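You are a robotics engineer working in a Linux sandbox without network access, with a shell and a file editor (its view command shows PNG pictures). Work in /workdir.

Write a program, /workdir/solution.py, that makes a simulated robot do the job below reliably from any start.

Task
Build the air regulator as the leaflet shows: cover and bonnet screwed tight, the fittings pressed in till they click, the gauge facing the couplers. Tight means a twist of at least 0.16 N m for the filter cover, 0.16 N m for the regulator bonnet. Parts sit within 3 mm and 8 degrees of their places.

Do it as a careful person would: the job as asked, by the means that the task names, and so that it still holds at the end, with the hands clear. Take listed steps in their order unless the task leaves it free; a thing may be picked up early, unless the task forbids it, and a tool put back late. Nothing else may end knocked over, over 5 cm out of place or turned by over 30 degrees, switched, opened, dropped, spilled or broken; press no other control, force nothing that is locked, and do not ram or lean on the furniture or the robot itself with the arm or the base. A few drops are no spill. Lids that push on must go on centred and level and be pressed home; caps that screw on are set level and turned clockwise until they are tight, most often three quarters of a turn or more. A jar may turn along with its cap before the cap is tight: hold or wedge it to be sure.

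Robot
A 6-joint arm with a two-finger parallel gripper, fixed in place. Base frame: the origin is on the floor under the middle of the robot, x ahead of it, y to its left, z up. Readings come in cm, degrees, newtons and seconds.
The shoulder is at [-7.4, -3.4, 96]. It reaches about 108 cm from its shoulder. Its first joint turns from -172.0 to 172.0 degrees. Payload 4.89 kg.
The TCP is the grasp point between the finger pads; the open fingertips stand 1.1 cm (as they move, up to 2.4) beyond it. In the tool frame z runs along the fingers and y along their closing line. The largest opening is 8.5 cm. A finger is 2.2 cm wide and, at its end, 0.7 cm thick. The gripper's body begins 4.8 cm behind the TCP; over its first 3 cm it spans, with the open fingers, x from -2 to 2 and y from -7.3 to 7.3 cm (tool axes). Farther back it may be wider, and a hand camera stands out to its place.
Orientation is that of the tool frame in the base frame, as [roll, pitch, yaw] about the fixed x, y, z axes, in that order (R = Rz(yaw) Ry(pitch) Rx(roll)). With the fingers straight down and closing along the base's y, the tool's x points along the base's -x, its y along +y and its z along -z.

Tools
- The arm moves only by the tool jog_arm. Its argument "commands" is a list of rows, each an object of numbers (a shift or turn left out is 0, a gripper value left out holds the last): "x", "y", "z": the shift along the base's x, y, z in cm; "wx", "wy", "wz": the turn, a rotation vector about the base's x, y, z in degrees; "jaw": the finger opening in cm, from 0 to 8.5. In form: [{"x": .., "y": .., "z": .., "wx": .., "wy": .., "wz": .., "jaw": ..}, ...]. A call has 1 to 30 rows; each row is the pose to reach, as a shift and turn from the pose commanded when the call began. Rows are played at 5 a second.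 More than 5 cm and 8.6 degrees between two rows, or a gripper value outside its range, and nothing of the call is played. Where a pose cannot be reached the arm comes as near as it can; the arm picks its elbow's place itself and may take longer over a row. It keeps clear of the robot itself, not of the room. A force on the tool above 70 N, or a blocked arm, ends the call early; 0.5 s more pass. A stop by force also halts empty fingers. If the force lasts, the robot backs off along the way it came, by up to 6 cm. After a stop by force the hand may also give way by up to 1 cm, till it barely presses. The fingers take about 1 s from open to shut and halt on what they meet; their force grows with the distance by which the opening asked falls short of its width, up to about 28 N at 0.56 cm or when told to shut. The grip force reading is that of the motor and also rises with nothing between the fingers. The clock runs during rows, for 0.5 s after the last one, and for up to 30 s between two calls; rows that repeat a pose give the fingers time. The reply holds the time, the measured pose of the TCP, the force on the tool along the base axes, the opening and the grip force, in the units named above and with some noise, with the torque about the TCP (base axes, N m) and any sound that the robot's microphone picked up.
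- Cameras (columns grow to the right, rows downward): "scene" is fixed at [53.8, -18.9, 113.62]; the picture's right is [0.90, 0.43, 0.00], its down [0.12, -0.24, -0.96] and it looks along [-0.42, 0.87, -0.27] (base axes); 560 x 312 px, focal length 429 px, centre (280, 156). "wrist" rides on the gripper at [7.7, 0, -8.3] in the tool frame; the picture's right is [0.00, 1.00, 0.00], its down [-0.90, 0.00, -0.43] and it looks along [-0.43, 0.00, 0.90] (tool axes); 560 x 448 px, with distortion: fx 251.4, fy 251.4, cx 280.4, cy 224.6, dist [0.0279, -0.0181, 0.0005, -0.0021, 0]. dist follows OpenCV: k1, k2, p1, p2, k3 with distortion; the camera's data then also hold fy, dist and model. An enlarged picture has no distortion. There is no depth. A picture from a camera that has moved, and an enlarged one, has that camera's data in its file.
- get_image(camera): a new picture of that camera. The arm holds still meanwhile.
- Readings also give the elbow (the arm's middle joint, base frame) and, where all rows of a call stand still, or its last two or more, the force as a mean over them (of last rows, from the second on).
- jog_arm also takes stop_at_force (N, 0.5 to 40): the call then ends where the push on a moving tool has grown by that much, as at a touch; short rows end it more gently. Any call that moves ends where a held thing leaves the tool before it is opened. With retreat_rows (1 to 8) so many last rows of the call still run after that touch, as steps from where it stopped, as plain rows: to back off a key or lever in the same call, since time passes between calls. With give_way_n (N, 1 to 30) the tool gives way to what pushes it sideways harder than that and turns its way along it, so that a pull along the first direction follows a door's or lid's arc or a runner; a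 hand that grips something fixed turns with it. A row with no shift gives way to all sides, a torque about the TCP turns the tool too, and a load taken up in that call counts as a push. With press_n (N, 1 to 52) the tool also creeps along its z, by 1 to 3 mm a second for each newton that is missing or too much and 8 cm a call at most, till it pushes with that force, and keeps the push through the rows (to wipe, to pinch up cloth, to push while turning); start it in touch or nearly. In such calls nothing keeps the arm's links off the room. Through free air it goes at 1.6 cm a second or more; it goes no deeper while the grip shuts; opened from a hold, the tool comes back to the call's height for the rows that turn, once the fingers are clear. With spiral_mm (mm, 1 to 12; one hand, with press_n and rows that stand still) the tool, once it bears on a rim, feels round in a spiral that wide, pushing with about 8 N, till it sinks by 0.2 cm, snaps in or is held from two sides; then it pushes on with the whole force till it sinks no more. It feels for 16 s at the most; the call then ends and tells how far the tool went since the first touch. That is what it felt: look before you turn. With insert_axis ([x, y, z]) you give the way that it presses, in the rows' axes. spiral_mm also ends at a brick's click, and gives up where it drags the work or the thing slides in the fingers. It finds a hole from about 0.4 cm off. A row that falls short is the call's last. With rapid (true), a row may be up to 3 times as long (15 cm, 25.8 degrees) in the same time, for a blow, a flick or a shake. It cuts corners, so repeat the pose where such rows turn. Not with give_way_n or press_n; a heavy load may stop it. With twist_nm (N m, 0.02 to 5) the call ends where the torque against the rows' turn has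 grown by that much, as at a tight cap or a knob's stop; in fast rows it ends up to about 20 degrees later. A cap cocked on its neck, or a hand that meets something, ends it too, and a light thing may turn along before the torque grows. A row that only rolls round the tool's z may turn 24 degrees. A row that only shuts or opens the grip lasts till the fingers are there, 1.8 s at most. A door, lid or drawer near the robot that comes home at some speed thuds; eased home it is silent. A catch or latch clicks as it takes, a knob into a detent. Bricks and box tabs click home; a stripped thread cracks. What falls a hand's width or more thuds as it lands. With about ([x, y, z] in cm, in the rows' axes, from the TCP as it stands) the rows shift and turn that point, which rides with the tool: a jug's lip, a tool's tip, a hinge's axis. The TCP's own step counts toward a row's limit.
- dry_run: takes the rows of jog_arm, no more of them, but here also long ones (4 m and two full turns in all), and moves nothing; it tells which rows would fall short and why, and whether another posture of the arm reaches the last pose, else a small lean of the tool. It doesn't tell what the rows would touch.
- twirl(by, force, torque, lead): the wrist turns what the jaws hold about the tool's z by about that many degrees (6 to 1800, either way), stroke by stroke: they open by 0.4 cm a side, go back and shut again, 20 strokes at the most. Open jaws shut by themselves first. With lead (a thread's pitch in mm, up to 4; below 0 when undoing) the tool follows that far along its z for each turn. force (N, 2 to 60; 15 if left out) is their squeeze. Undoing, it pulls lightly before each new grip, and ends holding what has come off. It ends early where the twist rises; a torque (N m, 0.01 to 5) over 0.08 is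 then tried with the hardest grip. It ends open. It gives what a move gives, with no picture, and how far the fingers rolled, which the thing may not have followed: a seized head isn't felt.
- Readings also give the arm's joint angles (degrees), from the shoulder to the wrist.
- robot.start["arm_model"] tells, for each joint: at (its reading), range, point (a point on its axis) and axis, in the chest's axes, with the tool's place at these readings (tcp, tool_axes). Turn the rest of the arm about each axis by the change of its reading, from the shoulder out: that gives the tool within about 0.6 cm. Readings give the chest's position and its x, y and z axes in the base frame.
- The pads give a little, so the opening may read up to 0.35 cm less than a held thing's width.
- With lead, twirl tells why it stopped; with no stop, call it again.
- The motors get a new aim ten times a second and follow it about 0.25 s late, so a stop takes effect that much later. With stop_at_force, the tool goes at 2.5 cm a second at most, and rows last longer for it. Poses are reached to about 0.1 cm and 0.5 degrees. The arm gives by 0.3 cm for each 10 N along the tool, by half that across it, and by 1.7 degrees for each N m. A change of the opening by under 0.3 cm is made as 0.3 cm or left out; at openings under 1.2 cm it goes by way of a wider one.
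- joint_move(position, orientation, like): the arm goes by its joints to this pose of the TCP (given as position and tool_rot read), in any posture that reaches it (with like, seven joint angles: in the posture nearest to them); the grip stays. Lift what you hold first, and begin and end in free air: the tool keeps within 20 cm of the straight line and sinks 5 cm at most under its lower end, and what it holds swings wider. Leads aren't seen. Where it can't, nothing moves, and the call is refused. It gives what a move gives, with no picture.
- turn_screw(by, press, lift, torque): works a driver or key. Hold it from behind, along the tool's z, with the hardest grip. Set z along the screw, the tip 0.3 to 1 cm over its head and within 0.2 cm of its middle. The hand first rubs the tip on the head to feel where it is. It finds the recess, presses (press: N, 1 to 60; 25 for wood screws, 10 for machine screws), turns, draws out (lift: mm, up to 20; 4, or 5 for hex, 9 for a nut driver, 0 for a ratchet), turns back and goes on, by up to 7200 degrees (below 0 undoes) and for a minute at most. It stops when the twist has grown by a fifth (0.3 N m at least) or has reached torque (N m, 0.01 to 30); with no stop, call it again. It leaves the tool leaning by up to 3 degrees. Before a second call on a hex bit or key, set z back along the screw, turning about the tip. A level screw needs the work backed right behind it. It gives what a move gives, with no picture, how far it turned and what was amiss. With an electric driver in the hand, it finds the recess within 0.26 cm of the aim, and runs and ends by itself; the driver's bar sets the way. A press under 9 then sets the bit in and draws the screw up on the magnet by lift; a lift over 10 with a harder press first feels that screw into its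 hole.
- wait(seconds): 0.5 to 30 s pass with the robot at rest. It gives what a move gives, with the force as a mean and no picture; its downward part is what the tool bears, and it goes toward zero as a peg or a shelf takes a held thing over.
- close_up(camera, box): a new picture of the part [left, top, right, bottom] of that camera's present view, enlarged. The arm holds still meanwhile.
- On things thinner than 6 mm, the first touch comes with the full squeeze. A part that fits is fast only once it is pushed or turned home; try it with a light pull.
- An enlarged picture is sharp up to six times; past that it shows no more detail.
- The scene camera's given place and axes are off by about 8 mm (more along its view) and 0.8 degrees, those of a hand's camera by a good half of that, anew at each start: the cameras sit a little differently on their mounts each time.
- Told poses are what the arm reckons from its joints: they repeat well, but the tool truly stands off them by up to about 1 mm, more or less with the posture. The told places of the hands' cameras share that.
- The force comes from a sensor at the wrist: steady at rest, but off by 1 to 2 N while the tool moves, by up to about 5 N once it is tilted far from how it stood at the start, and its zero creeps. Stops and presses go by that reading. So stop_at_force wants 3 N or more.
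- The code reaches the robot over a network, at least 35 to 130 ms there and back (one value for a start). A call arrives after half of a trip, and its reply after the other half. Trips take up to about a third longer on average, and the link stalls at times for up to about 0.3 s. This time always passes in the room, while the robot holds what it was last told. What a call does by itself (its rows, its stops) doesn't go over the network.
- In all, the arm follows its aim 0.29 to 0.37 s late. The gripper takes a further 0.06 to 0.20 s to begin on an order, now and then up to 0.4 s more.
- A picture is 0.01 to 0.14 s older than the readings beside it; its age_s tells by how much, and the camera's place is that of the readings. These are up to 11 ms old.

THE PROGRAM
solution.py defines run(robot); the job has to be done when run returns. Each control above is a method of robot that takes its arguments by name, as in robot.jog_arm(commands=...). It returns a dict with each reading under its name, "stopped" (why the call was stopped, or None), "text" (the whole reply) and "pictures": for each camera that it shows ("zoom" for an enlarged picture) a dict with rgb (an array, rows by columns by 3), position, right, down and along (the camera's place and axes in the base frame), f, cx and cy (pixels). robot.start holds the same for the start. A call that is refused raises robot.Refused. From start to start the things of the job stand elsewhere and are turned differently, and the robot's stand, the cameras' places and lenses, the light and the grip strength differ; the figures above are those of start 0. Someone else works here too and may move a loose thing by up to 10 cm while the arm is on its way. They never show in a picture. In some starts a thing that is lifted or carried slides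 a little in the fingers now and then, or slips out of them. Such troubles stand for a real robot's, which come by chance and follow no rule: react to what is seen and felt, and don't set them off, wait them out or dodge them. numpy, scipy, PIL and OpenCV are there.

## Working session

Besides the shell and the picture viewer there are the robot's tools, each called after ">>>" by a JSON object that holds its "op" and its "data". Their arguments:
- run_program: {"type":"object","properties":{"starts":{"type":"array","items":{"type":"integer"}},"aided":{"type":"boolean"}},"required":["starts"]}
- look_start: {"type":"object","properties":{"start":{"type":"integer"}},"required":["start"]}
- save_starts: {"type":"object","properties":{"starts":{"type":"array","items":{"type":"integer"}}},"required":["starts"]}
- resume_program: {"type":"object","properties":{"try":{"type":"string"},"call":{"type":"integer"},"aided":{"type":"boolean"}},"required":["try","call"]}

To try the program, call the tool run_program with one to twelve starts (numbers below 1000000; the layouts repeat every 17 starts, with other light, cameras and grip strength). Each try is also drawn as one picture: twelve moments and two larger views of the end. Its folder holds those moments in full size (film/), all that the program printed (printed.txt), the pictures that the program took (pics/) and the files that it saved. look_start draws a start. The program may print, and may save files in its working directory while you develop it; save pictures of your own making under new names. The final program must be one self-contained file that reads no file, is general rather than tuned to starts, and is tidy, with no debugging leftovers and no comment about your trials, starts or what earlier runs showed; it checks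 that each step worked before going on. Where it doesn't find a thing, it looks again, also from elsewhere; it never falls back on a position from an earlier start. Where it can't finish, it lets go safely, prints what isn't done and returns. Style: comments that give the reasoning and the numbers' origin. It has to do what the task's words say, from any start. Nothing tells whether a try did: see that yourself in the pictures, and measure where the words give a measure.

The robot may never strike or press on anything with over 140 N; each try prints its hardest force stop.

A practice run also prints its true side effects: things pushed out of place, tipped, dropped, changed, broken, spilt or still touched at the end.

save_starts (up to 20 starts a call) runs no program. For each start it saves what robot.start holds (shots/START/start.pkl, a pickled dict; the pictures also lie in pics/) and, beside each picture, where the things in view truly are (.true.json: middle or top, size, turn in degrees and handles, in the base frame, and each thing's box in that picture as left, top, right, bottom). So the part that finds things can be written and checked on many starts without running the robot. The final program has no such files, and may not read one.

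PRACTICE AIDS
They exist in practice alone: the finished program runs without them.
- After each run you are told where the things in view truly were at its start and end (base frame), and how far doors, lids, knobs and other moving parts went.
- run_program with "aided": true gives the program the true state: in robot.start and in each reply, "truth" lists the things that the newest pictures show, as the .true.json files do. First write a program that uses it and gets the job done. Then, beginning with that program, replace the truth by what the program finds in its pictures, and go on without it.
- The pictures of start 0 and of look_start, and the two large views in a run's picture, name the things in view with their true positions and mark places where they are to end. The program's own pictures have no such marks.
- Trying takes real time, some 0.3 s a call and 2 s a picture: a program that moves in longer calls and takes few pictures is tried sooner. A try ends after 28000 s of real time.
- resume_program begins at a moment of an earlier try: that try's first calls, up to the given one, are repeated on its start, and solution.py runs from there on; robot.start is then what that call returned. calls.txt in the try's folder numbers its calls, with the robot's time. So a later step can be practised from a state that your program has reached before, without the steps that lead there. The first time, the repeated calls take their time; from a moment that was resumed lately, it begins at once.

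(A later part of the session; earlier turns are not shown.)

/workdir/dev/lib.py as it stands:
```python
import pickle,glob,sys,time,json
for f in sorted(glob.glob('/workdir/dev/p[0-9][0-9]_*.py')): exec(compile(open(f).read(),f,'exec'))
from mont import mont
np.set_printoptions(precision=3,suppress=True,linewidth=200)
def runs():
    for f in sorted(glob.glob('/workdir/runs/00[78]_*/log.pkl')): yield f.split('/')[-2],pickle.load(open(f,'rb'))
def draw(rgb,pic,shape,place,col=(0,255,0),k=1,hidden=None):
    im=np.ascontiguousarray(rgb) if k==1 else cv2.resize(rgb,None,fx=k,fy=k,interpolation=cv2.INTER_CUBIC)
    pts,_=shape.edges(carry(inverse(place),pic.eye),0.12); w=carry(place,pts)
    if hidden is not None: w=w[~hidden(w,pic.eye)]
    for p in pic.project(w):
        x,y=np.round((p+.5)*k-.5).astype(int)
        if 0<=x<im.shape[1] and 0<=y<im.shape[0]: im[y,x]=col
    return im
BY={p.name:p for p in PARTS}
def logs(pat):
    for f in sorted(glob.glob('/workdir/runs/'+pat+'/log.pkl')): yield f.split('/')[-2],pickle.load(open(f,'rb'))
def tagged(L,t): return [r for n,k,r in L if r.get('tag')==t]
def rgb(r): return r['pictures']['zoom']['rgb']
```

```bash
cd /workdir/dev; cat p30_vision.py p40_scene.py
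```

```text
# ----------------------------------------------------------------------------
# Seeing
# ----------------------------------------------------------------------------

# Each material's tones less those of the table's wood (brightness, red over green, green over
# blue, as logarithms), and their spreads, measured on pictures of the parts.
COLOURS = {
    "wood": ((-0.05, 0.0, 0.0), (0.45, 0.04, 0.04)),
    "brass": ((-0.3, 0.13, 0.62), (0.5, 0.11, 0.19)),
    "black": ((-1.15, -0.13, -0.22), (0.45, 0.05, 0.06)),
    "steel": ((-0.1, -0.14, -0.2), (0.45, 0.05, 0.06)),
    "white": ((0.4, -0.14, -0.17), (0.35, 0.06, 0.07)),
    "green": ((-0.5, -0.68, 0.25), (0.5, 0.2, 0.15)),
    "sky": ((-0.3, -0.68, -0.62), (0.45, 0.11, 0.08)),
    "red": ((-0.4, 1.0, -0.1), (0.45, 0.22, 0.15)),
    "yellow": ((0.1, -0.03, 0.92), (0.3, 0.1, 0.22)),
    "blue": ((-0.25, -0.55, -0.87), (0.4, 0.12, 0.12)),
    "stand": ((-0.05, 0.16, 0.25), (0.3, 0.05, 0.055)),
}


def camera_pose(shot):
    axes = np.column_stack([shot["right"], shot["down"], shot["along"]])
    return pose(shot["position"], Rotation.from_matrix(axes).as_matrix())


class Picture:
    """An enlarged (and so undistorted) picture with its camera's corrected place."""

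    def __init__(self, shot, correction=np.eye(4)):
        self.told = camera_pose(shot)
        self.f, self.centre = shot["f"], np.array([shot["cx"], shot["cy"]]) - 0.5
        self.size = np.array(shot["rgb"].shape[1::-1])
        self.correct(correction)
        # Brightness and two colour ratios, as logarithms: light and exposure only shift these.
        red, green, blue = cv2.split(np.log(cv2.GaussianBlur(shot["rgb"].astype(np.float32), (0, 0), 0.8) + 10))
        self.tones = np.dstack([(red + green + blue) / 3, red - green, green - blue])

    def correct(self, correction):
        self.camera = self.told @ correction
        self.eye = self.camera[:3, 3]

    def sort_colours(self, wood=None):
        """Rate each pixel's likeness to each material, from 0 to 1. Where the wood's two colour
        ratios are not given, they are the picture's commonest."""
        tones = self.tones.reshape(-1, 3)[::7]
        if wood is None:
            counts, *bins = np.histogram2d(tones[:, 1], tones[:, 2], 80, [(-0.2, 0.6)] * 2)
            peak = np.unravel_index(cv2.GaussianBlur(counts, (0, 0), 1.5).argmax(), counts.shape)
            wood = np.array([bins[0][peak[0]], bins[1][peak[1]]])
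        woody = np.linalg.norm(tones[:, 1:] - wood, axis=1) < 0.06
        reference = np.median(tones[woody], 0) if woody.mean() > 0.05 else np.r_[np.median(tones[:, 0]), wood]
        relative = self.tones - reference.astype(np.float32)
        misfits = np.array([((relative - np.float32(mean)) ** 2) @ np.float32(spread) ** -2
                            for mean, spread in (COLOURS[name] for name in MATERIALS)])
        self.likeness = np.exp((misfits.min(0) - misfits) / 4)
        self.wood = reference[1:]

    def like(self, name):
        return self.likeness[MATERIALS.index(name)]

    def scale_at(self, point):
        """Pixels per cm."""
        return self.f / max((point - self.eye) @ self.camera[:3, 2], 1.0)

    def project(self, points):
        local = (points - self.eye) @ self.camera[:3, :3]
        return self.centre + self.f * local[..., :2] / np.maximum(local[..., 2:], 0.5)

    def at_height(self, pixels, z):
        flat = (np.asarray(pixels, float) - self.centre) / self.f
        rays = np.concatenate([flat, np.ones_like(flat[..., :1])], -1) @ self.camera[:3, :3].T
        return self.eye + rays * (z - self.eye[2]) / np.minimum(rays[..., 2:], -0.05)

    def shows(self, pixels, margin=2):
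        return np.all((pixels >= margin) & (pixels <= self.size - 1 - margin), -1)


class Edges:
    """A shape's visible edges in a picture, with the contrast found across each of them."""

    STEP = 0.5  # pixels between samples

    def __init__(self, picture, shape, place, reach, hidden=None):
        points, directions = shape.edges(carry(inverse(place), picture.eye), 0.2)
        world = carry(place, points)
        pixels = picture.project(world)
        along = picture.project(carry(place, points + 0.01 * directions)) - pixels
        keep = picture.shows(pixels)
        if hidden is not None:
            keep &= ~hidden(world, picture.eye)
        self.picture, self.pixels = picture, pixels[keep]
        self.points, self.directions = points[keep], directions[keep]
        self.normals = unit(along[keep])[:, ::-1] * (1, -1)
        self.scale = picture.f / np.linalg.norm(carry(place, shape.middle) - picture.eye)  # pixels per cm
        self.half = math.ceil(max(reach * self.scale, 2.5) / self.STEP)
        self.contrast = self.measure(shape) if keep.any() else np.zeros((0, 2 * self.half + 1), np.float32)

    def measure(self, shape):
        offsets = np.arange(-self.half - 2, self.half + 3) * self.STEP
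        spots = self.pixels[:, None] + self.normals[:, None] * offsets[:, None]
        # Average along the edge, so that grain and edges that cross it count for little.
        along = self.normals[:, None, ::-1] * (1, -1) * min(2.0, 0.07 * self.scale)
        layer = self.picture.tones if shape.layer is None else shape.layer(self.picture)
        values = np.mean([cv2.remap(layer, (spots + k * along).astype(np.float32), None,
                                    cv2.INTER_LINEAR, borderMode=cv2.BORDER_REPLICATE) for k in (-1, 0, 1)], 0)
        steps = (values[:, 4:] - values[:, :-4]).astype(np.float32)
        if shape.layer is None:
            return np.linalg.norm(steps * np.float32([1.0, 1.3, 1.3]), axis=-1)
        return np.maximum(steps, 0)

    def ridges(self):
        """1 where a clear edge lies, less for a faint one, 0 between edges."""
        c = self.contrast
        peak = c >= cv2.dilate(c, np.ones((1, 5), np.uint8))
        return (peak * np.clip((c - 0.03) / 0.14, 0, 1)).astype(np.float32)

    def shift(self, place):
        """How far each edge point moves across its edge when the shape is put at `place`."""
        return np.sum((self.picture.project(carry(place, self.points)) - self.pixels) * self.normals, 1)

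    def nearest(self):
        """The offset of the likeliest edge from each point, and its weight."""
        offsets = np.arange(-self.half, self.half + 1) * self.STEP
        odds = self.ridges() * np.exp(-(offsets / (self.half * self.STEP)) ** 2 * 1.5)
        best = odds[:, 1:-1].argmax(1) + 1
        rows = np.arange(len(best))
        left, top, right = (self.contrast[rows, best + k] for k in (-1, 0, 1))
        between = np.clip(0.5 * (right - left) / np.maximum(2 * top - left - right, 1e-6), -0.5, 0.5)
        return offsets[best] + between * self.STEP, self.ridges()[rows, best]


def move_about(place, centre, freedoms, amounts):
    """`place` after shifts and turns (rows of `freedoms`: shift, then rotation vector)."""
    twist = amounts @ freedoms
    return shifted(turned(place, twist[3:], carry(place, centre)), twist[:3])


def fit(pictures, shape, place, freedoms, hidden=None):
    """Move a shape within `freedoms` till its edges lie on the pictures' edges.

    Each row of `freedoms` is the farthest shift or turn to try. Ever finer grids of moves are
    scored on the whole outline, which highlights and shadows cannot mimic; least squares on
    the nearest edges then finish. Returns the pose and the share of the outline that was found.
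    """
    freedoms = np.array(freedoms, float)
    count = len(freedoms)
    ticks = {1: 21, 2: 15, 3: 11, 4: 9, 5: 7, 6: 5}[count]
    grid = np.stack(np.meshgrid(*[np.linspace(-1, 1, ticks)] * count), -1).reshape(-1, count)
    widest = max(np.linalg.norm(freedoms[:, :3], axis=1).max(),
                 np.radians(np.linalg.norm(freedoms[:, 3:], axis=1).max()) * 2.5)

    def slopes(edges):
        return np.column_stack([edges.shift(move_about(place, shape.middle, freedoms, 0.02 * k)) / 0.02
                                for k in np.eye(count)])

    share = 1.0
    while share * widest > 0.08:
        scores = -0.02 * np.sum(grid ** 2, 1)
        sets = [Edges(picture, shape, place, 1.6 * share * widest, hidden) for picture in pictures]
        total = sum(len(edges.points) for edges in sets)
        if total < 12:
            return place, 0.0
        for edges in (e for e in sets if len(e.points)):
            blur = max(1.0, 1.2 * share * widest * edges.scale / (ticks - 1)) / Edges.STEP
            ridges = edges.ridges()
            soft = np.max([np.roll(ridges, k, 1) * math.exp(-0.5 * (k / blur) ** 2)
                           for k in range(-int(2 * blur), int(2 * blur) + 1)], 0)
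            moves = (grid * share).astype(np.float32) @ slopes(edges).T.astype(np.float32) / Edges.STEP
            columns = np.clip(moves + edges.half + 0.5, 0, 2 * edges.half).astype(np.int32)
            scores = scores + soft[np.arange(len(soft)), columns].sum(1) / total
        place = move_about(place, shape.middle, freedoms, share * grid[scores.argmax()])
        share *= 0.42
    quality = 0.0
    for _ in range(3):
        sets = [e for e in (Edges(picture, shape, place, 0.07, hidden) for picture in pictures) if len(e.points)]
        if not sets:
            return place, 0.0
        matrix = np.vstack([slopes(edges) for edges in sets])
        offsets, weights = (np.concatenate(column) for column in zip(*(edges.nearest() for edges in sets)))
        slack = np.concatenate([np.full(len(e.points), max(0.9, 0.035 * e.scale)) for e in sets])
        weights = weights / (1 + (offsets / slack) ** 4)
        quality = float(weights.mean())
        step = np.linalg.solve(matrix.T @ (matrix * weights[:, None]) + 4 * np.eye(count),
                               matrix.T @ (offsets * weights))
        place = move_about(place, shape.middle, freedoms, step)
    return place, quality


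def trace(picture, part, place, hidden):
    """The part's clear edges exactly as this picture shows them.

    Fitted to a later picture from the same side, they tell how far the thing has moved, free of
    the small faults of the drawn shape.
    """
    drawn = Lines(*Part.edges(part, carry(inverse(place), picture.eye), 0.15))
    edges = Edges(picture, drawn, place, 0.12, hidden)
    if len(edges.points) < 30:
        return None
    offsets, weights = edges.nearest()
    local = carry(inverse(picture.camera) @ place, edges.points)
    local[:, :2] += edges.normals * (offsets * local[:, 2] / picture.f)[:, None]
    points, clear = carry(inverse(place) @ picture.camera, local), weights > 0.7
    return Lines(points[clear], edges.directions[clear]) if clear.sum() >= 30 else None


def slide(direction, distance):
    return [*(np.asarray(direction, float) * distance), 0, 0, 0]


def swing(axis, angle):
    return [0, 0, 0, *(np.asarray(axis, float) * angle)]


def on_level(distance, angle):
    return [slide((1, 0, 0), distance), slide((0, 1, 0), distance), swing(UP, angle)]


def calibrate(views, block, pads):
    """The wrist camera's error on its mount, and the block's pose.

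    `views` are pictures of the block's rings from several sides, and `pads` pictures of the
    fingers, each with the tool's pose and the opening. The error is what makes them disagree.
    """
    def unpack(x):
        return pose(x[:3], turn(x[3:6])), move_about(block, np.zeros(3), np.eye(6), np.r_[x[6:9], 0, 0, x[9]])

    def traced(picture, shape, place, freedoms):
        edges = Edges(picture, shape, fit([picture], shape, place, freedoms)[0], 0.06)
        if len(edges.points) < 50:
            return []
        offsets, weights = edges.nearest()
        edges.pixels = edges.pixels + edges.normals * offsets[:, None]
        return [(edges, weights / (1 + (offsets / 2) ** 4))] if weights.mean() > 0.6 else []

    def errors(x):
        correction, place = unpack(x)
        rows = [x[:6] / 0.5]  # the mount is told to be off by about 0.5 cm and 0.5 degrees
        # The rings share the arm's error of 0.1 cm; the pads do not.
        for edges, weights, where, error in [(*r, place, 0.1) for r in rings] + [(*f, 0.02) for f in faces]:
            edges.picture.correct(correction)
            rows.append(edges.shift(where) / edges.scale / error * weights)
        return np.concatenate(rows)

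    x, faces = np.zeros(10), []
    for reach in (1.5, 0.3):
        correction, place = unpack(x)
        for picture in views + [pad[0] for pad in pads]:
            picture.correct(correction)
        rings = [found for picture in views for found in
                 traced(picture, RING_MARKS, place, on_level(reach, 2.5 * reach) + [slide(UP, reach)])]
        if len(rings) < 3:
            raise Trouble("too few views of the block")
        if x.any():
            faces = [(*found, tool) for picture, tool, gap in pads for found in
                     traced(picture, pad_faces(gap), tool, [slide(axis, 0.4) for axis in tool[:3, :3].T])]
        x = least_squares(errors, x, loss="soft_l1").x
    if np.sqrt(np.mean(errors(x)[6:] ** 2)) > 0.8:
        raise Trouble("the views of the block do not agree")
    return unpack(x)

# ----------------------------------------------------------------------------
# Room for the hand. The hand is a set of balls (x, y, z, radius) in the tool
# frame, and the things on the table are boxes and cylinders.
# ----------------------------------------------------------------------------

def balls(xs, ys, zs, radius):
    return [(x, y, z, radius) for x in xs for y in ys for z in zs]


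@functools.lru_cache(None)
def hand_balls(gap):
    """The hand as the scene camera shows it; the balls far from the tips include 0.4 cm to spare."""
    tip, across = fingertip(gap), np.linspace(-PAD_HALF, PAD_HALF, 5)
    finger = balls(across, (0, 0.75), (tip,), 0)
    for back in np.linspace(0.6, 4.2, 7):  # the back of a finger slopes out to its knuckle
        finger += balls(across[::2], (0, 0.75), (tip - back,), 0)
        finger += balls((-0.85, 0, 0.85), (1.15 + 0.4 * back,), (tip - back,), 0)
    finger += balls((-0.7, 0.7), (0.8, 2.4), (tip - 4.9,), 0.9)
    side = np.array(finger) + (0, gap / 2, 0, 0)
    knuckle, elbow = np.array([gap / 2 + 1.9, tip - 5.6]), np.array([5.3 + 0.08 * gap, -8.2])
    links = [(x, *(knuckle + (elbow - knuckle) * k), 1.5) for x in (-0.8, 0.8) for k in (0, 0.33, 0.67, 1)]
    side = np.vstack([side, links])
    body = (balls((-1.1, 1.1), (-3, -1, 1, 3), (-5.8, -7.8), 1.3) + balls((0,), (0,), (-11, -14, -17, -20), 4.6)
            + balls((-4.2,), (-1.2, 1.2), (-9.2, -11.2), 1.9) + balls((0,), (0,), (-24.2,), 7.5)
            + balls((8.2,), (-0.7, 0.7), (-9.7,), 2.25) + balls((5.8,), (0,), (-11.5,), 2.0))
    return np.vstack([side, side * (1, -1, 1, 1), body])


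class Solid:
    """A box, or with two half sizes (radius, height) a cylinder, round the origin of `place`."""

    def __init__(self, place, half):
        self.back, self.half = inverse(place), np.array(half, float)

    def distance(self, points):
        local = np.abs(carry(self.back, points))
        if len(self.half) == 2:
            local = np.stack([np.hypot(local[..., 0], local[..., 1]), local[..., 2]], -1)
        beyond = local - self.half
        return np.linalg.norm(np.maximum(beyond, 0), axis=-1) + np.minimum(beyond.max(-1), 0)

    def hides(self, points, eye):
        """Whether the solid lies between each point and the eye."""
        a, ray = carry(self.back, eye), (points - eye) @ self.back[:3, :3].T + 1e-9
        half = self.half[[0, 0, 1]] if len(self.half) == 2 else self.half
        ends = np.sort([(-half - a) / ray, (half - a) / ray], 0)
        enter, leave = ends[0].max(1), ends[1].min(1)
        if len(self.half) == 2:
            flat = np.sum(ray[:, :2] ** 2, 1)
            middle = -(ray[:, :2] @ a[:2]) / flat
            spread = np.sqrt(np.maximum(middle ** 2 - (a[:2] @ a[:2] - half[0] ** 2) / flat, 0))
            enter, leave = np.maximum(enter, middle - spread), np.minimum(leave, middle + spread)
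        return (enter < leave) & (enter < 1) & (leave > 0)


def fingers(tool, gap):
    """The pads, the fingers, their links and the palm, a little enlarged, as things that hide others."""
    tip = fingertip(gap)
    return [Solid(tool @ pose((0, side * (gap / 2 + out), tip - back)), half) for side in (1, -1)
            for out, back, half in ((0.33, 1.85, (1.17, 0.4, 1.95)), (1.0, 2.4, (0.8, 0.5, 1.9)),
                                    (2.3, 6.6, (1.7, 2.3, 2.9)))] + [Solid(tool @ pose(-7.8 * UP), (2, 6, 2.6))]


def behind(solids):
    """A test for the points that these solids hide from an eye."""
    def hidden(points, eye):
        result = np.zeros(len(points), bool)
        for solid in solids:
            result |= solid.hides(points, eye)
        return result
    return hidden


def solids_of(part, place):
    return [Solid(place @ centre, half) for centre, half in part.hull]


def slab(top, half, height):
    return Solid(top @ pose(-UP * height / 2), (*half, height / 2))


class Scene:
    """What stands where on the table."""

    def __init__(self, block):
        self.block = block
        self.table = block[2, 3] - BLOCK_HEIGHT
        self.surroundings = []  # the stands, the leaflet and the bounds of the workplace
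        self.places = {}  # the pose of each part whose place is known
        self.fitted = set()  # the parts that sit in their ports

    def port(self, name, height=0.0):
        """The pose of an upright part over a port, with its x to the front."""
        return self.block @ pose((*PORTS[name], height), turn(-90 * UP))

    def over_block(self, place):
        return place[2, 3] - self.block[2, 3]

    def move_block(self, block):
        for part in self.fitted:
            self.places[part] = block @ inverse(self.block) @ self.places[part]
        self.block = block

    def on_block(self, without=None):
        return [solid for part in self.fitted if part is not without
                for solid in solids_of(part, self.places[part])]

    def fixed(self, without=None):
        """Everything but the loose parts."""
        necks = [Solid(self.port(neck), (radii[0] + 0.1, NECK_HEIGHT)) for neck, radii in NECKS.items()]
        return [slab(self.block, BLOCK_HALF, BLOCK_HEIGHT)] + necks + self.on_block(without) + self.surroundings

    def solids(self, without=None):
        return self.fixed(without) + [solid for part, place in self.places.items()
                                      if part is not without and part not in self.fitted
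                                      for solid in solids_of(part, place)]


def clearance(points, radii, solids, enough):
    """The least gap between each row of balls and the solids, up to `enough`."""
    gaps = np.full(points.shape[:2], float(enough))
    radii = np.broadcast_to(radii, gaps.shape)
    centres = points.mean(1)
    spans = (np.linalg.norm(points - centres[:, None], axis=-1) + radii).max(1)
    for solid in solids:
        near = solid.distance(centres) < spans + enough
        if near.any():
            gaps[near] = np.minimum(gaps[near], solid.distance(points[near]) - radii[near])
    return gaps.min(1)
```

```bash
cd /workdir/dev; cat p45_find.py p60_grasps.py
```

```text
# ----------------------------------------------------------------------------
# Finding things in pictures
# ----------------------------------------------------------------------------

def peaks(picture, name, point, radius, floor):
    """The pixels where a patch of that radius is most like the material, best first."""
    size = radius * picture.scale_at(point)
    shrink = max(1, int(size / 2))
    smooth = cv2.GaussianBlur(picture.like(name)[::shrink, ::shrink], (0, 0), size / shrink)
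    window = np.ones((2 * int(2 * size / shrink) + 1,) * 2, np.uint8)
    rows, columns = np.nonzero((smooth >= cv2.dilate(smooth, window)) & (smooth > floor))
    return (np.column_stack([columns, rows]) * shrink)[np.argsort(-smooth[rows, columns])]


def find_block(picture, top):
    """The block's pose from its red, yellow and blue rings, or None. `top` is its likely height."""
    middle = picture.at_height(picture.centre, top)
    red, yellow, blue = (picture.at_height(peaks(picture, name, middle, 0.9, 0.3)[:20], top) for name in RINGS)
    best, span = (0.45, None), PORTS["blue"][0] - PORTS["red"][0]
    for r, y, b in itertools.product(red, yellow, blue):
        if abs(math.dist(r, b) / span - 1) < 0.2 and math.dist((r + b) / 2, y) < 0.9:
            centre = picture.eye + ((r + y + b) / 3 - picture.eye) * span / math.dist(r, b)
            guess = pose(centre, turn(UP * azimuth(b - r))) @ pose((0, -PORTS["yellow"][1], 0))
            freedoms = on_level(0.5, 4) + [slide(unit(centre - picture.eye), 2.5)]
            place, quality = fit([picture], RING_MARKS, guess, freedoms)
            best = max(best, (quality, place), key=lambda pair: pair[0])
    return best[1]


def rings_match(pictures, block, hidden):
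    """Whether those of the rings that should show have their colours there."""
    values, out = [], np.array([heading(angle) for angle in range(0, 360, 20)])
    for picture, ring in itertools.product(pictures, RINGS):
        points = carry(block, (*PORTS[ring], 0) + 1.2 * out)
        pixels = picture.project(points)
        columns, rows = pixels[picture.shows(pixels) & ~hidden(points, picture.eye)].round().astype(int).T
        values += list(picture.like(ring)[rows, columns])
    return len(values) < 18 or np.mean(values) > 0.3


def colour_match(picture, part, place, shifts=np.zeros((1, 2)), hidden=None, alone=True):
    """How well a part at `place` explains the picture's colours, for each of the pixel shifts.

    It is 1 where each visible point has its material and, for a part that rests `alone` on the
    wood, the halo has none of the part's main one.
    """
    towards = unit(carry(inverse(place), picture.eye) - part.middle)
    points, materials, weights, halo = part.looks(tuple(np.round(towards * 4)))
    world = carry(place, np.vstack([points, halo]))
    pixels = picture.project(world) + shifts[:, None]
    seen = picture.shows(pixels, 0)
    if hidden is not None:
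        seen &= ~hidden(world, picture.eye)
    columns, rows = np.clip(pixels + 0.5, 0, picture.size - 1).astype(int).T
    layers = np.r_[materials, np.full(len(halo), MATERIALS.index(part.colour))]
    likeness = picture.likeness[layers[:, None], rows, columns].T * seen
    count = len(points)
    inside = likeness[:, :count] @ weights / np.maximum(seen[:, :count] @ weights, 0.7 if alone else 0.3)
    return inside - 0.8 * alone * likeness[:, count:].sum(1) / np.maximum(seen[:, count:].sum(1), 0.5 * len(halo))


def is_upright(place):
    return abs(place[2, 2]) > 0.9


def in_view(picture, part, place, hidden):
    """Whether nearly all of a part at `place` would show in the picture."""
    points = carry(place, part.points[::9])
    return np.mean(picture.shows(picture.project(points)) & ~hidden(points, picture.eye)) > 0.8


def rate(pictures, part, place, quality, hidden, alone=True):
    """A fitted part's score from its colours and its edges; a true find has 0.6 to 0.9."""
    match = np.mean([colour_match(picture, part, place, hidden=hidden, alone=alone)[0] for picture in pictures])
    return 0.65 * match + 0.35 * quality if alone else 0.4 * match + 0.6 * quality


def any_way(part, place, reach):
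    """The freedoms of a part that rests on nothing known. Only the gauge's roll shows."""
    axes = place[:3, :3 if part is GAUGE else 2].T
    return [slide(axis, reach) for axis in np.eye(3)] + [swing(axis, 25 * reach) for axis in axes]


def settle(pictures, part, place, reach, hidden, table):
    """Fit a resting part to the pictures that show it. Returns its pose and its score."""
    pictures = [p for p in pictures if p.shows(p.project(carry(place, part.middle)), 10)] or pictures
    pictures = [p for p in pictures if in_view(p, part, place, hidden)] or pictures
    alone = part.rests_on(table, place)
    if alone or len(pictures) < 2:
        freedoms = on_level(reach, 20 * reach)[:2 if is_upright(place) else 3]
    else:
        freedoms = any_way(part, place, reach)
    place, quality = fit(pictures, part, place, freedoms, hidden)
    return place, rate(pictures, part, place, quality, hidden, alone)


def guesses(picture, part, material, rests, floor, hidden, alone=True):
    """Rough poses of a part in one of the `rests` on a floor of that height, wherever one of its
    materials shows. Each comes after its colour match."""
    own = part.points[part.materials == MATERIALS.index(material)]
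    core, radius = own.mean(0), np.hypot(own[:, 0], own[:, 1]).max()
    seeds = peaks(picture, material, picture.at_height(picture.centre, floor), 0.55 * min(radius, part.radius), 0.4)
    seeds = seeds[~hidden(picture.at_height(seeds, floor + part.radius), picture.eye)][:8]
    steps = np.array(list(itertools.product(np.linspace(-1.2, 1.2, 9), repeat=2)))
    for seed, rest in itertools.product(seeds, rests):
        height = floor + carry(rest, core)[2]
        spot = picture.at_height(seed, height)
        shifts = steps * picture.scale_at(spot)
        for yaw in range(0, 360, 360 if is_upright(rest) else 15):
            place = pose(rotation=turn(UP * yaw)) @ rest
            place = shifted(place, spot - carry(place, core))
            scores = colour_match(picture, part, place, shifts, alone=alone)
            moved = picture.at_height(seed + shifts[scores.argmax()], height) - spot
            yield scores.max(), shifted(place, moved)


def distinct(rough, part, count):
    """The best rough poses that differ from one another."""
    chosen = []
    for match, place in sorted(rough, key=lambda guess: -guess[0]):
        if match < 0.4 or len(chosen) == count:
            break
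        if not any(math.dist(carry(place, part.middle), carry(other, part.middle)) < 1.2
                   and angle_between(place[:3, 2], other[:3, 2]) < 40 and place[2, 0] * other[2, 0] >= 0
                   for other in chosen):
            chosen.append(place)
    return chosen


def overlaps(part, place, solids, depth=0.05):
    points = carry(place, part.points[::5])
    return any(np.mean(solid.distance(points) < -depth) > 0.08 for solid in solids)


def take_stock(scene, pictures):
    """Bring the places of the loose parts up to date. Returns the parts that were seen."""
    hidden, claims = behind(scene.fixed()), []
    for part in (part for part in PARTS if part not in scene.fitted):
        rough = [guess for picture in pictures
                 for guess in guesses(picture, part, part.colour, part.rests, scene.table, hidden)]
        for start in distinct(rough, part, 10):
            place, score = settle(pictures, part, start, 0.5, hidden, scene.table)
            # From one side, a part in an odd posture can pass for another one.
            odd = not np.allclose(place[2, :3], part.rests[0][2, :3], atol=0.05)
            claims.append((score - 0.05 * odd, part, place, True))
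        known = scene.places.pop(part, None)
        if known is not None:
            place, score = settle(pictures, part, known, 0.4, hidden, scene.table)
            claims.append((score, part, place, True))
            if not any(in_view(picture, part, known, hidden) for picture in pictures):
                claims.append((0.75, part, known, False))  # out of sight, it is taken to have stayed
    seen, taken = set(), []
    for score, part, place, sighted in sorted(claims, key=lambda claim: -claim[0]):
        if score > 0.5 and part not in scene.places and not overlaps(part, place, taken):
            scene.places[part] = place
            taken += solids_of(part, place)
            seen |= {part} if sighted else set()
    return seen


def find_perched(scene, pictures, part):
    """The score and the pose of a part that lies on other things or leans against them."""
    solids = scene.solids(part)
    hidden, rough = behind(solids), []
    sides = (-UP, UP, (0, 1, 0), (0, -1, 0)) if part is GAUGE else (-UP,)
    rests = [lying(part.radius, slope, x) for slope in (-50, -25, 0, 25, 50) for x in sides]
    rests += [STANDING, upside_down(part.length)]
    # The nipple's steel is much like the block's, but its brass stem shows.
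    material = "brass" if part is NIPPLE else part.colour
    for picture in pictures:
        found = guesses(picture, part, material, rests, scene.block[2, 3], hidden, part is not NIPPLE)
        for place in distinct(found, part, 16):
            # How far along the line of sight it lies is told by the other pictures.
            ray = unit(carry(place, part.middle) - picture.eye)
            places = [shifted(place, ray * step) for step in np.arange(-2, 4.1, 0.4)]
            rough += [(np.mean([colour_match(p, part, place, hidden=hidden, alone=False) for p in pictures]), place)
                      for place in places if not overlaps(part, place, solids, 0.4)]
    best = (0.0, None)
    for place in distinct(rough, part, 12):
        for reach in (0.7, 0.3):
            place, quality = fit(pictures, part, place, any_way(part, place, reach), hidden)
        points = carry(place, part.points[::5])
        shown = np.mean([p.shows(p.project(points)) & ~hidden(points, p.eye) for p in pictures])
        if shown > 0.5 and points[:, 2].min() > scene.table - 0.3 and not overlaps(part, place, solids, 0.2):
            best = max(best, (rate(pictures, part, place, quality, hidden, False), place), key=lambda pair: pair[0])
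    return best


class TableMap:
    """The pictures of the table, laid out flat round the block."""

    CELL, HALF = 0.25, (56, 40)

    def __init__(self, pictures, block):
        self.pictures = pictures
        self.corner = block @ pose((-self.HALF[0], -self.HALF[1], -BLOCK_HEIGHT))
        x, y = np.meshgrid(*(np.arange(0, 2 * half, self.CELL) for half in self.HALF))
        self.points = carry(self.corner, np.dstack([x, y, 0 * x]))

    def layer(self, material, height):
        """The likeness to a material, for things of that height; 0 where nothing was seen."""
        total, weights = 0.0, 1e-6
        for picture in self.pictures:
            pixels = picture.project(self.points + UP * height).astype(np.float32)
            weight = picture.shows(pixels) / np.sum((self.points - picture.eye)[..., :2] ** 2 + 50, -1) ** 2 * 1e6
            total = total + weight * cv2.remap(picture.like(material), pixels, None, cv2.INTER_LINEAR)
            weights = weights + weight
        return np.float32(total / weights)

    def rectangles(self, layer, half, yaws, open_back=False):
        """The poses and scores of rectangles that are filled and have an empty border, best first."""
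        steps = np.arange(-int((half[0] + 2) / self.CELL), int((half[0] + 2) / self.CELL) + 1) * self.CELL
        grid = np.dstack([*np.meshgrid(steps, steps), np.zeros((len(steps),) * 2)])
        scores = []
        for yaw in yaws:
            x, y, _ = np.moveaxis(grid @ turn(UP * yaw), -1, 0)
            beyond = np.maximum(np.abs(x) - half[0], np.abs(y) - half[1])
            inside, border = beyond < 0, (beyond >= 0) & (beyond < 1.2) & ((y < half[1]) | (not open_back))
            scores.append(cv2.filter2D(layer, -1, np.float32(inside / inside.sum() - border / border.sum())))
        best, turns = np.max(scores, 0), np.argmax(scores, 0)
        while True:
            cell = np.unravel_index(best.argmax(), best.shape)
            place = pose(self.points[cell], turn(UP * yaws[turns[cell]]) @ self.corner[:3, :3])
            yield place, best[cell]
            best[Solid(place, (half[0] + 2, half[1] + 2, 1)).distance(self.points) < 0] = -1

    def stands(self):
        """The wooden stands as solids."""
        found = self.rectangles(self.layer("stand", STAND_HEIGHT), STAND_HALF, np.arange(0, 180, 3))
        tops = [fit(self.pictures, STAND_MARKS, shifted(place, UP * STAND_HEIGHT), on_level(0.5, 5))[0]
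                for place, score in itertools.islice(found, 3) if score > 0.4]
        return [slab(top, np.add(STAND_HALF, 0.1), STAND_HEIGHT) for top in tops]

    def leaflet(self):
        """The leaflet, and the room behind it, as solids. The white card is found by its lower edge."""
        strip = (LEAFLET_HALF[0], 0.75)
        place, score = next(self.rectangles(self.layer("white", 0), strip, np.arange(-24, 24.1, 1.5), True))
        if score < 0.45:
            return []
        foot = place @ pose((0, -strip[1], 0))
        card = foot @ pose(rotation=turn((-LEAFLET_LEAN, 0, 0))) @ pose((0, 3.8, LEAFLET_HALF[1] - 2))
        wall = pose(carry(foot, (0, LEAFLET_DEPTH, 0)), self.corner[:3, :3]) @ pose((0, 20, 0))
        return [Solid(card, (LEAFLET_HALF[0] + 0.6, 4, LEAFLET_HALF[1] + 2.3)), Solid(wall, (100, 20, 100))]

# ----------------------------------------------------------------------------
# Choosing grasps. A part that lies has to be turned upright in the hand, so
# the fingers lean by about 45 degrees both at the table and at the port.
# ----------------------------------------------------------------------------

PLAYS = (0.55, 0.3)  # how far each finger stands off a part before it closes: as a rule, and in a tight spot
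LETTING_GO = 0.7  # how much the fingers open to let go
LEAST_ROOM = 0.12
THREAD = 0.5  # how far a cap sinks while it is screwed on


def release_height(part):
    """Where the fingers let a part go. A cap then rests on its thread; the others drop the rest of the way."""
    return part.seat + {"cap": THREAD, "insert": 0.2, "fitting": 0.45}[part.kind]


class Grasp:
    """A way to take a part. `bite` is the length of the line along which the pads touch it."""

    def __init__(self, tool, place, hold, lean, bite):
        self.tool, self.place, self.grip = tool, place, inverse(tool) @ place
        self.width, self.spare, self.lean, self.bite = hold.width, hold.spare, lean, bite
        self.opening = min(hold.width + 2 * PLAYS[0], 8.5)
        # A long bite keeps the part from turning between the pads.
        self.score = 0.5 * min(bite, 2.2) - 6e-5 * lean ** 2 - 0.5 * hold.spare


def under_pads(points, width, margin=0.0):
    """Which points, in the tool frame, lie between the two pads."""
    back = fingertip(width) - points[:, 2]
    return (np.abs(points[:, 0]) < PAD_HALF + margin) & (back > -margin) & (back < PAD_LENGTH + margin)


def grasps(part, place, floor):
    """Grasps of a resting part with a level closing line, at many leans from the plumb line."""
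    for hold in part.holds:
        contact = carry(place, hold.line)
        axis, leans = unit(contact[-1] - contact[0]), range(-60, 61, 15 if hold.spare else 5)
        if hold.across is not None:
            sides = [sign * place[:3, :3] @ hold.across for sign in (1, -1)]
        elif is_upright(place):
            sides = [unit(np.cross(axis, heading(yaw))) for yaw in range(0, 360, 15)]
            leans = () if hold.spare else (-45, -30, -15, 0, 15, 30)
        else:
            sides = [sign * unit(np.cross(UP, axis)) for sign in (1, -1)]
        tip = fingertip(hold.width)
        for y, lean in itertools.product((y for y in sides if abs(y[2]) < 0.3), leans):
            z = turn(y * lean) @ unit(y * y[2] - UP)
            rotation = np.column_stack([np.cross(y, z), y, z])
            # An upright round part may be given any turn; with this one it can be laid down.
            lower = np.cross(y, place[:3, 2])
            spun = place if hold.across is not None or not is_upright(place) else pose(
                place[:3, 3], frame(place[:3, 2], lower if lower @ z > 0 else -lower))
            for along in np.arange(-0.15, hold.length + 0.7, 0.3):
                tool = pose(contact[0] + along * axis - z * (tip - PAD_HALF), rotation)
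                lowest = carry(tool, [(x, 0, tip) for x in (-PAD_HALF, PAD_HALF)])[:, 2].min()
                tool = shifted(tool, UP * max(0, floor + 0.2 - lowest))
                bite = under_pads(carry(inverse(tool), contact), hold.width).mean() * hold.length
                if bite < (0.8 if hold.spare else 1.1):
                    continue
                # No thicker piece of the part may come between the pads.
                skin = carry(inverse(tool) @ place, part.points)
                if np.abs(skin[under_pads(skin, hold.width, 0.15), 1]).max(initial=0) < hold.width / 2 + 0.05:
                    yield Grasp(tool, spun, hold, lean, bite)


def merit(room):
    """The worth of some room round the fingers: the first millimetres count most."""
    return np.where(room > LEAST_ROOM, 1.5 * np.sqrt(np.clip(room, 0, 0.6)), -np.inf)


class Planner:
    """Finds a grasp that suits both the place where a part is and the one where it is to go."""

    GOOD = 2.1  # a grasp with a lower score is worth laying the part down anew

    def __init__(self, hand, part):
        self.hand, self.part, self.scene = hand, part, hand.scene
        self.refresh()

    def refresh(self):
        self.solids = self.scene.solids(self.part)
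        self.seats = spins(self.scene.port(self.part.port, release_height(self.part)), 10)
        self.known = {}

    def room(self, tools, gap, solids=None):
        """The room at each pose, where the hand can also go straight up from it."""
        tools, shape = np.array(tools), outline(gap)
        rooms = self.hand.room(tools, shape, self.solids if solids is None else solids)
        for height in (2.0, 5.0, 9.0):
            free = rooms > LEAST_ROOM
            if free.any():
                raised = pose(UP * height) @ tools[free]
                rooms[free] = np.minimum(rooms[free], 2 * self.hand.room(raised, shape, self.solids))
        return rooms

    def picks(self, place):
        """The grasps for which there is room at `place`, best first."""
        lowest = carry(place, self.part.points)[:, 2].min()
        found = list(grasps(self.part, place, self.scene.table if lowest < self.scene.table + 1 else lowest))
        solids = self.solids + solids_of(self.part, place)
        for width in {grasp.width for grasp in found}:
            group = [grasp for grasp in found if grasp.width == width]
            openings = np.minimum(width + 2 * np.array(PLAYS), 8.5)
            merits = np.array([merit(self.room([grasp.tool for grasp in group], opening, solids))
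                               for opening in openings])
            for grasp, column in zip(group, merits.T):
                grasp.opening, grasp.score = openings[column.argmax()], grasp.score + column.max()
        return sorted((grasp for grasp in found if grasp.score > -np.inf), key=lambda grasp: -grasp.score)

    def at_port(self, grip, width):
        """The merit of each turn of the seated part, held with this grip."""
        return merit(self.room(self.seats @ inverse(grip), width + LETTING_GO))

    def port_merit(self, grasp):
        """The merit of the grasp at the port. A hand that leans little stays well over the table."""
        key = (grasp.width, *np.round(grasp.grip[:3, 2:], 2).ravel())
        lean = angle_between(-grasp.grip[:3, 2], UP)
        if grasp.spare or lean > 90:
            return -np.inf
            self.known[key] = self.at_port(grasp.grip, grasp.width).max() - 6e-5 * lean ** 2

    def seat_for(self, grip, width, start):
        """The seated pose that leaves most room and takes the least turning from the tool pose `start`."""
        tools = self.seats @ inverse(grip)
        q, _ = self.hand.kinematics.solve(np.concatenate([[start], tools]))
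        merits = self.at_port(grip, width) - 0.0007 * np.abs(q[1:] - q[0]).sum(1)
        for k in np.argsort(-merits)[:8]:
            if merits[k] > -np.inf and self.hand.route(start, shifted(tools[k], UP * 6),
                                                       outline(width, self.part, grip), self.part):
                return self.seats[k]
        return None

    def usable(self, grasp):
        return self.hand.way_to(shifted(grasp.tool, UP * self.hand.cruising(grasp.tool, outline(grasp.opening))),
                                grasp.opening) is not None

    def direct(self, picks):
        """The score of the best grasp with which the part goes straight to its port, and that grasp."""
        best = (-np.inf, None)
        for grasp in picks:
            if grasp.score + merit(1.0) - 6e-5 * angle_between(-grasp.grip[:3, 2], UP) ** 2 < best[0] + 0.02:
                continue
            score = grasp.score + self.port_merit(grasp)
            if (score > best[0] + 0.02 and self.usable(grasp)
                    and self.seat_for(grasp.grip, grasp.width, grasp.tool) is not None):
                best = (score, grasp)
        return best

    def spots(self, away):
        """Free spots on the table round the block, the nearest to the part first."""
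        grid = carry(self.scene.block, [(x, y, 1 - BLOCK_HEIGHT) for x in range(-30, 31, 3) for y in range(-18, 19, 3)])
        free = clearance(grid[:, None], 0, self.solids, 9)
        if away is not None:
            free = np.minimum(free, np.linalg.norm(grid - away, axis=1) - 6)
        here = carry(self.scene.places[self.part], self.part.middle)
        costs = np.linalg.norm(grid - here, axis=1) - 8 * free + 100 * (free < 5)
        chosen = []
        for spot in grid[np.argsort(costs)][:np.sum(free >= 5)]:
            if all(math.dist(spot, other) > 8 for other in chosen):
                chosen.append(spot - UP)
        return chosen[:12]

    def detour(self, picks, away=None):
        """A grasp, and a resting pose to lay the part down in, from which it can go to its port.

        Returns them after the score that the second grasp will have."""
        kinds = {(g.width, *np.round(g.grip[:3, 2] * 4)): g for g in picks[::-1]}
        firsts = sorted(kinds.values(), key=lambda grasp: -grasp.score)
        layings = np.array([pose(spot, turn(UP * yaw)) for spot in self.spots(away) for yaw in range(0, 360, 20)])
        options = []
        for rest in self.part.rests if len(layings) else ():
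            seconds = sorted(((g.score + self.port_merit(g), g) for g in grasps(self.part, rest, 0.0)),
                             key=lambda pair: -pair[0])
            seconds = list({g.lean: (score, g) for score, g in seconds[::-1] if score > -np.inf}.values())[-6:]
            goals = layings @ rest
            if not seconds:
                continue
            then = np.max([score + merit(self.room(goals @ inverse(g.grip), g.opening)) for score, g in seconds], 0)
            good = np.nonzero(then > max(then.max() - 0.25, -99))[0]
            good = good[np.argsort(-then[good], kind="stable")][:80]
            # A hand that leans by more than 60 degrees would lie on the table.
            for grasp in [g for g in firsts if len(good) and (rest @ inverse(g.grip))[2, 2] < -0.5][:16]:
                tools = goals[good] @ inverse(grasp.grip)
                q, _ = self.hand.kinematics.solve(np.concatenate([[grasp.tool], tools]))
                total = (grasp.score + then[good] + merit(self.room(tools, grasp.width + LETTING_GO))
                         - 0.001 * np.abs(q[1:] - q[0]).sum(1) - 0.3 * (rest is not self.part.rests[0]))
                options.append((total.max(), then[good][total.argmax()], grasp, goals[good][total.argmax()]))
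        for total, score, grasp, goal in sorted(options, key=lambda option: -option[0])[:12]:
            if total > -np.inf and self.usable(grasp) and self.hand.route(
                    grasp.tool, goal @ inverse(grasp.grip), outline(grasp.width, self.part, grasp.grip), self.part):
                return score, grasp, goal
        return -np.inf, None, None

    def shove(self, place):
        """The start of the shut fingers, and their move, that brings the part farthest into the open."""
        points, tip = carry(place, self.part.points[::3]), UP * fingertip(0)
        top = points[points[:, 2] > points[:, 2].max() - 0.25].mean(0)
        foot = np.r_[points.mean(0)[:2], points[:, 2].min()]
        best, shares = (-np.inf, None, None), np.linspace(0, 1, 7)
        for yaw, distance in itertools.product(range(0, 360, 15), (3, 6)):
            way = heading(azimuth(place[:3, 2]) + yaw)
            gaps = clearance(points + shares[:, None, None] * way * distance, 0, self.solids, 2.5)
            if gaps.min() < min(gaps[0], 0) - 0.1:
                continue
            # A push from behind is surer than a drag from on top, and across its axis a part rolls away.
            gain = gaps[-1] - 0.05 * distance - 0.7 * abs(math.sin(math.radians(yaw)))
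            rear = foot - way * (((foot - points) @ way).max() + PAD_HALF + 0.2) + 0.5 * UP
            starts = [(gain, tool) for tool in spins(pose(top - 0.3 * UP + tip, frame(-UP, way)), 45)]
            starts += [(gain + 1.5, tool) for tool in spins(pose(rear + tip, frame(-UP, way)), 180)]
            for score, tool in (start for start in starts if start[0] + merit(1.0) > best[0]):
                score += merit(self.room([shifted(tool, k * distance * way) for k in shares], 0.0).min())
                best = max(best, (score, tool, way * distance), key=lambda option: option[0])
        return best[1:]
```

```bash
cd /workdir/dev; cat e20.py e16.py n.sh; ls ../runs; python e20.py 2>&1 | tail -60
```

```text
from lib import *
import re
rows=[]
for f in sorted(glob.glob('/workdir/runs/02[0245]_*/notes.txt')):
    cur=None
    for l in open(f):
        m=re.search(r'(lowered|firmer|spiral) (part=(.*?) stopped)?.*height=(\S+) force=(\[.*?\])',l)
        if m:
            if m[1]=='lowered': cur=[m[3],f.split('/')[-2][:3]+f.split('/')[-2][-2:]]
            cur.append('%s%s %s F%.0f'%(m[1][0],'S' if 'stopped in' in l else '',m[4],eval(m[5])[2]))
        m=re.search(r'measure part=(.*) q=.*TRUE (\[.*?\]).*tilt (\d+)',l)
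        if m and cur:
            p=BY[cur[0]]
            if p.kind=='fitting': rows.append((p.name,cur[1],' '.join(cur[2:]),'-> %.1f t%s'%(eval(m[2])[2]-76.8-p.length/2,m[3])))
            cur=None
import collections
for name in [p.name for p in PARTS[5:]]:
    print(name); print('  '+'\n  '.join(' | '.join(' '.join(r[1:]) for r in [r for r in rows if r[0]==name][i:i+3]) for i in range(0,sum(r[0]==name for r in rows),3)))
from lib import *
d=pickle.load(open('/workdir/runs/%s/log2.pkl'%sys.argv[1],'rb'))
ims=[d['log'][int(i)-1][2]['pictures']['zoom']['rgb'] for i in sys.argv[2:]]
h=min(i.shape[0] for i in ims)
im=np.hstack([cv2.resize(i,(int(i.shape[1]*420/i.shape[0]),420)) for i in ims])
cv2.imwrite('/tmp/a.png',im[...,::-1])
#!/bin/sh
sed -E 's/stopped=stopped in row ([0-9]+)[^=]* ([a-z]+=)/S\1 \2/; s/part=//; s/ +/ /g' | cut -c1-${1:-170}
002_start1
003_start7
004_start7
005_start7
006_start7
007_start0
007_start1
007_start2
007_start3
008_start0
008_start10
008_start11
008_start12
008_start13
008_start3
008_start4
008_start5
008_start6
008_start7
008_start8
008_start9
009_start0
010_start0
011_start0
011_start1
011_start5
011_start7
013_start3
014_start10
014_start11
014_start13
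014_start15
014_start16
014_start2
014_start4
014_start6
015_start2
016_start17
016_start18
016_start20
016_start21
016_start22
016_start23
016_start24
016_start25
017_start24
018_start24
019_start20
020_start26
020_start27
020_start28
020_start29
021_start27
022_start30
022_start31
023_start30
024_start30
024_start32
024_start33
024_start34
024_start35
024_start36
024_start37
024_start38
025_start32
025_start33
025_start35
025_start36
025_start37
025_start39
025_start40
025_start41
pressure gauge
  02026 lS 0.07 F-3 fS 0.06 F-2 sS -1.21 F-2 -> -1.2 t0 | 02027 l -0.99 F2 -> -1.2 t0 | 02028 lS 0.05 F1 fS 0.05 F2 sS -1.16 F3 -> -1.2 t0
  02029 l -0.88 F1 -> -1.2 t0 | 02230 lS -0.25 F3 f -0.96 F4 -> -1.2 t0 | 02231 l -0.92 F-2 -> -1.2 t0
  02430 l -0.95 F4 -> -1.2 t0 | 02433 l -0.97 F-1 -> -1.2 t0 | 02434 l -0.86 F-0 -> -1.2 t0
  02435 l -0.89 F1 -> -1.2 t0 | 02436 l -0.92 F-1 -> -1.2 t0 | 02437 l -0.92 F1 -> -1.2 t0
  02438 lS -0.10 F-1 f -0.92 F0 -> -1.2 t0 | 02532 lS -0.18 F2 fS -0.18 F2 sS -1.37 F2 -> -1.2 t0 | 02533 l -0.91 F-1 -> -1.2 t0
  02535 lS -0.10 F2 f -0.96 F2 -> -1.2 t0 | 02536 l -0.95 F-1 -> -1.2 t0 | 02537 l -0.89 F1 -> -1.2 t0
  02539 l -0.98 F-3 -> -1.2 t0 | 02540 l -0.93 F-1 -> -1.2 t0 | 02541 l -0.95 F0 -> -1.2 t0
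safety valve
  02026 lS -0.20 F-0 f -0.86 F2 -> -0.7 t1 | 02027 lS -0.40 F3 f -0.80 F6 -> -0.8 t0 | 02028 lS -0.35 F2 f -0.77 F5 -> -0.8 t2
  02029 lS -0.07 F1 f -0.81 F8 -> -0.8 t2 | 02230 lS -0.29 F6 f -0.80 F13 -> -0.8 t0 | 02231 lS -0.39 F-2 f -0.84 F1 -> -0.8 t0
  02430 lS -0.31 F7 f -0.75 F13 -> -0.8 t0 | 02433 lS -0.30 F-1 f -0.81 F3 -> -0.8 t0 | 02434 lS -0.32 F-1 f -0.87 F4 -> -0.8 t0
  02435 lS -0.20 F3 f -0.77 F9 -> -0.8 t0 | 02436 lS -0.28 F0 f -0.80 F5 -> -0.8 t0 | 02437 lS -0.39 F2 f -0.82 F7 -> -0.8 t1
  02438 lS -0.02 F-0 f -0.67 F6 f -0.80 F11 -> -0.9 t1 | 02532 lS -0.52 F4 f -0.69 F9 -> -4.8 t94 | 02532 lS -0.55 F4 f -0.70 F10 -> -0.3 t2
  02533 lS -0.26 F-2 f -0.79 F4 -> -0.8 t0 | 02535 lS -0.20 F3 f -0.77 F9 -> -0.8 t1 | 02536 lS -0.25 F-0 f -0.76 F5 -> -0.8 t1
  02537 lS -0.40 F2 f -0.81 F6 -> -0.8 t1 | 02539 lS -0.41 F-0 f -0.84 F3 -> -0.8 t0 | 02540 lS -0.42 F2 f -0.84 F7 -> -0.8 t1
  02541 lS -0.34 F-1 f -0.79 F4 -> -0.8 t0
hose nipple
  02026 lS -0.32 F-4 f -0.91 F-3 -> -1.3 t0 | 02027 lS -0.28 F0 f -0.90 F1 -> -1.3 t0 | 02028 lS -0.04 F-0 fS -0.06 F0 sS -1.37 F2 -> -1.3 t0
  02029 l -0.83 F-0 -> -1.3 t0 | 02230 l -0.83 F5 -> -1.3 t0 | 02231 l -0.94 F-2 -> -1.3 t0
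  02430 l -0.85 F-4 -> -1.3 t0 | 02433 l -0.86 F2 -> -1.3 t0 | 02434 l -1.00 F1 -> -1.3 t0
  02435 l -0.91 F-1 -> -1.3 t0 | 02436 l -0.96 F-0 -> -1.3 t0 | 02438 l -0.95 F-1 -> -1.3 t0
  02532 l -0.89 F2 -> -1.3 t0 | 02533 l -0.88 F2 -> -1.3 t0 | 02535 l -0.92 F-1 -> -1.3 t0
  02536 l -0.91 F0 -> -1.3 t0 | 02537 l -0.98 F-1 -> -1.3 t0 | 02539 lS -0.29 F3 f -0.90 F4 -> -1.3 t0
  02540 l -0.96 F-3 -> -1.3 t0 | 02541 lS -0.19 F-0 f -0.96 F-0 -> -1.3 t0
blue coupler
  02026 lS -0.01 F-4 f -0.89 F-2 -> -1.3 t0 | 02027 lS -0.20 F-1 f -0.96 F-1 -> -1.3 t0 | 02028 lS -0.15 F-0 fS -0.15 F1 sS -1.55 F1 -> -1.4 t0
  02029 l -0.88 F-1 -> -1.3 t0 | 02231 lS -0.27 F-2 f -0.96 F-1 -> -1.3 t0 | 02430 lS -0.19 F-2 f -0.86 F-2 -> -1.3 t0
  02433 lS -0.23 F0 f -0.91 F1 -> -1.3 t0 | 02434 l -0.84 F1 -> -1.3 t0 | 02435 l -0.97 F-0 -> -1.3 t0
  02436 l -0.90 F-1 -> -1.3 t0 | 02438 l -0.86 F-0 -> -1.3 t0 | 02532 lS -0.19 F-0 f -0.98 F-0 -> -1.3 t0
  02533 l -0.98 F1 -> -1.3 t0 | 02535 lS -0.16 F-0 f -1.00 F0 -> -1.3 t0 | 02536 l -0.85 F-0 -> -1.3 t0
  02537 l -0.88 F-2 -> -1.3 t0 | 02539 lS -0.21 F5 f -0.90 F5 -> -1.3 t0 | 02540 l -0.83 F-0 -> -1.3 t0
  02541 l -0.98 F-0 -> -1.3 t0
yellow coupler
  02026 lS -0.22 F-5 f -0.96 F-5 -> -1.3 t0 | 02028 lS -0.12 F0 f -0.89 F1 -> -1.3 t0 | 02029 lS -0.21 F-1 f -0.94 F1 -> -1.3 t0
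  02231 l -1.00 F-1 -> -1.3 t0 | 02430 l -0.91 F-2 -> -1.3 t0 | 02434 l -0.91 F1 -> -1.3 t0
  02435 lS -0.18 F-1 f -0.92 F-1 -> -1.3 t0 | 02436 l -0.87 F-1 -> -1.3 t0 | 02438 lS -0.26 F-0 f -0.90 F0 -> -1.3 t0
  02532 lS -0.16 F-0 f -0.96 F0 -> -1.3 t0 | 02533 l -1.02 F1 -> -1.3 t0 | 02535 l -0.82 F-0 -> -1.3 t0
  02536 l -0.85 F-2 -> -1.3 t0 | 02537 l -0.93 F-2 -> -1.3 t0 | 02539 lS -0.25 F5 f -0.90 F5 -> -1.3 t0
  02540 l -0.97 F-0 -> -1.3 t0 | 02541 lS -0.21 F0 f -0.87 F1 -> -1.3 t0
red coupler
  02026 l -0.92 F-3 -> -1.3 t0 | 02028 lS -0.03 F0 fS -0.03 F1 sS -1.41 F0 -> -1.4 t0 | 02029 lS -0.03 F-0 fS -0.03 F0 sS -1.44 F0 -> -1.4 t0
  02231 l -0.85 F0 -> -1.3 t0 | 02430 l -0.93 F-3 -> -1.3 t0 | 02434 l -0.93 F1 -> -1.3 t0
  02435 lS -0.24 F-1 f -0.91 F-0 -> -1.3 t0 | 02438 lS -0.27 F-0 f -0.89 F1 -> -1.3 t0 | 02532 lS -0.07 F-0 f -0.93 F-0 -> -1.3 t0
  02533 l -0.97 F1 -> -1.3 t0 | 02535 l -0.90 F-0 -> -1.3 t0 | 02536 l -0.95 F-1 -> -1.3 t0
  02537 lS -0.29 F-2 f -0.97 F-1 -> -1.3 t0 | 02539 lS -0.30 F4 f -0.87 F4 -> -1.3 t0 | 02540 l -0.94 F-1 -> -1.3 t0
  02541 lS -0.17 F0 f -0.98 F2 -> -1.3 t0
```

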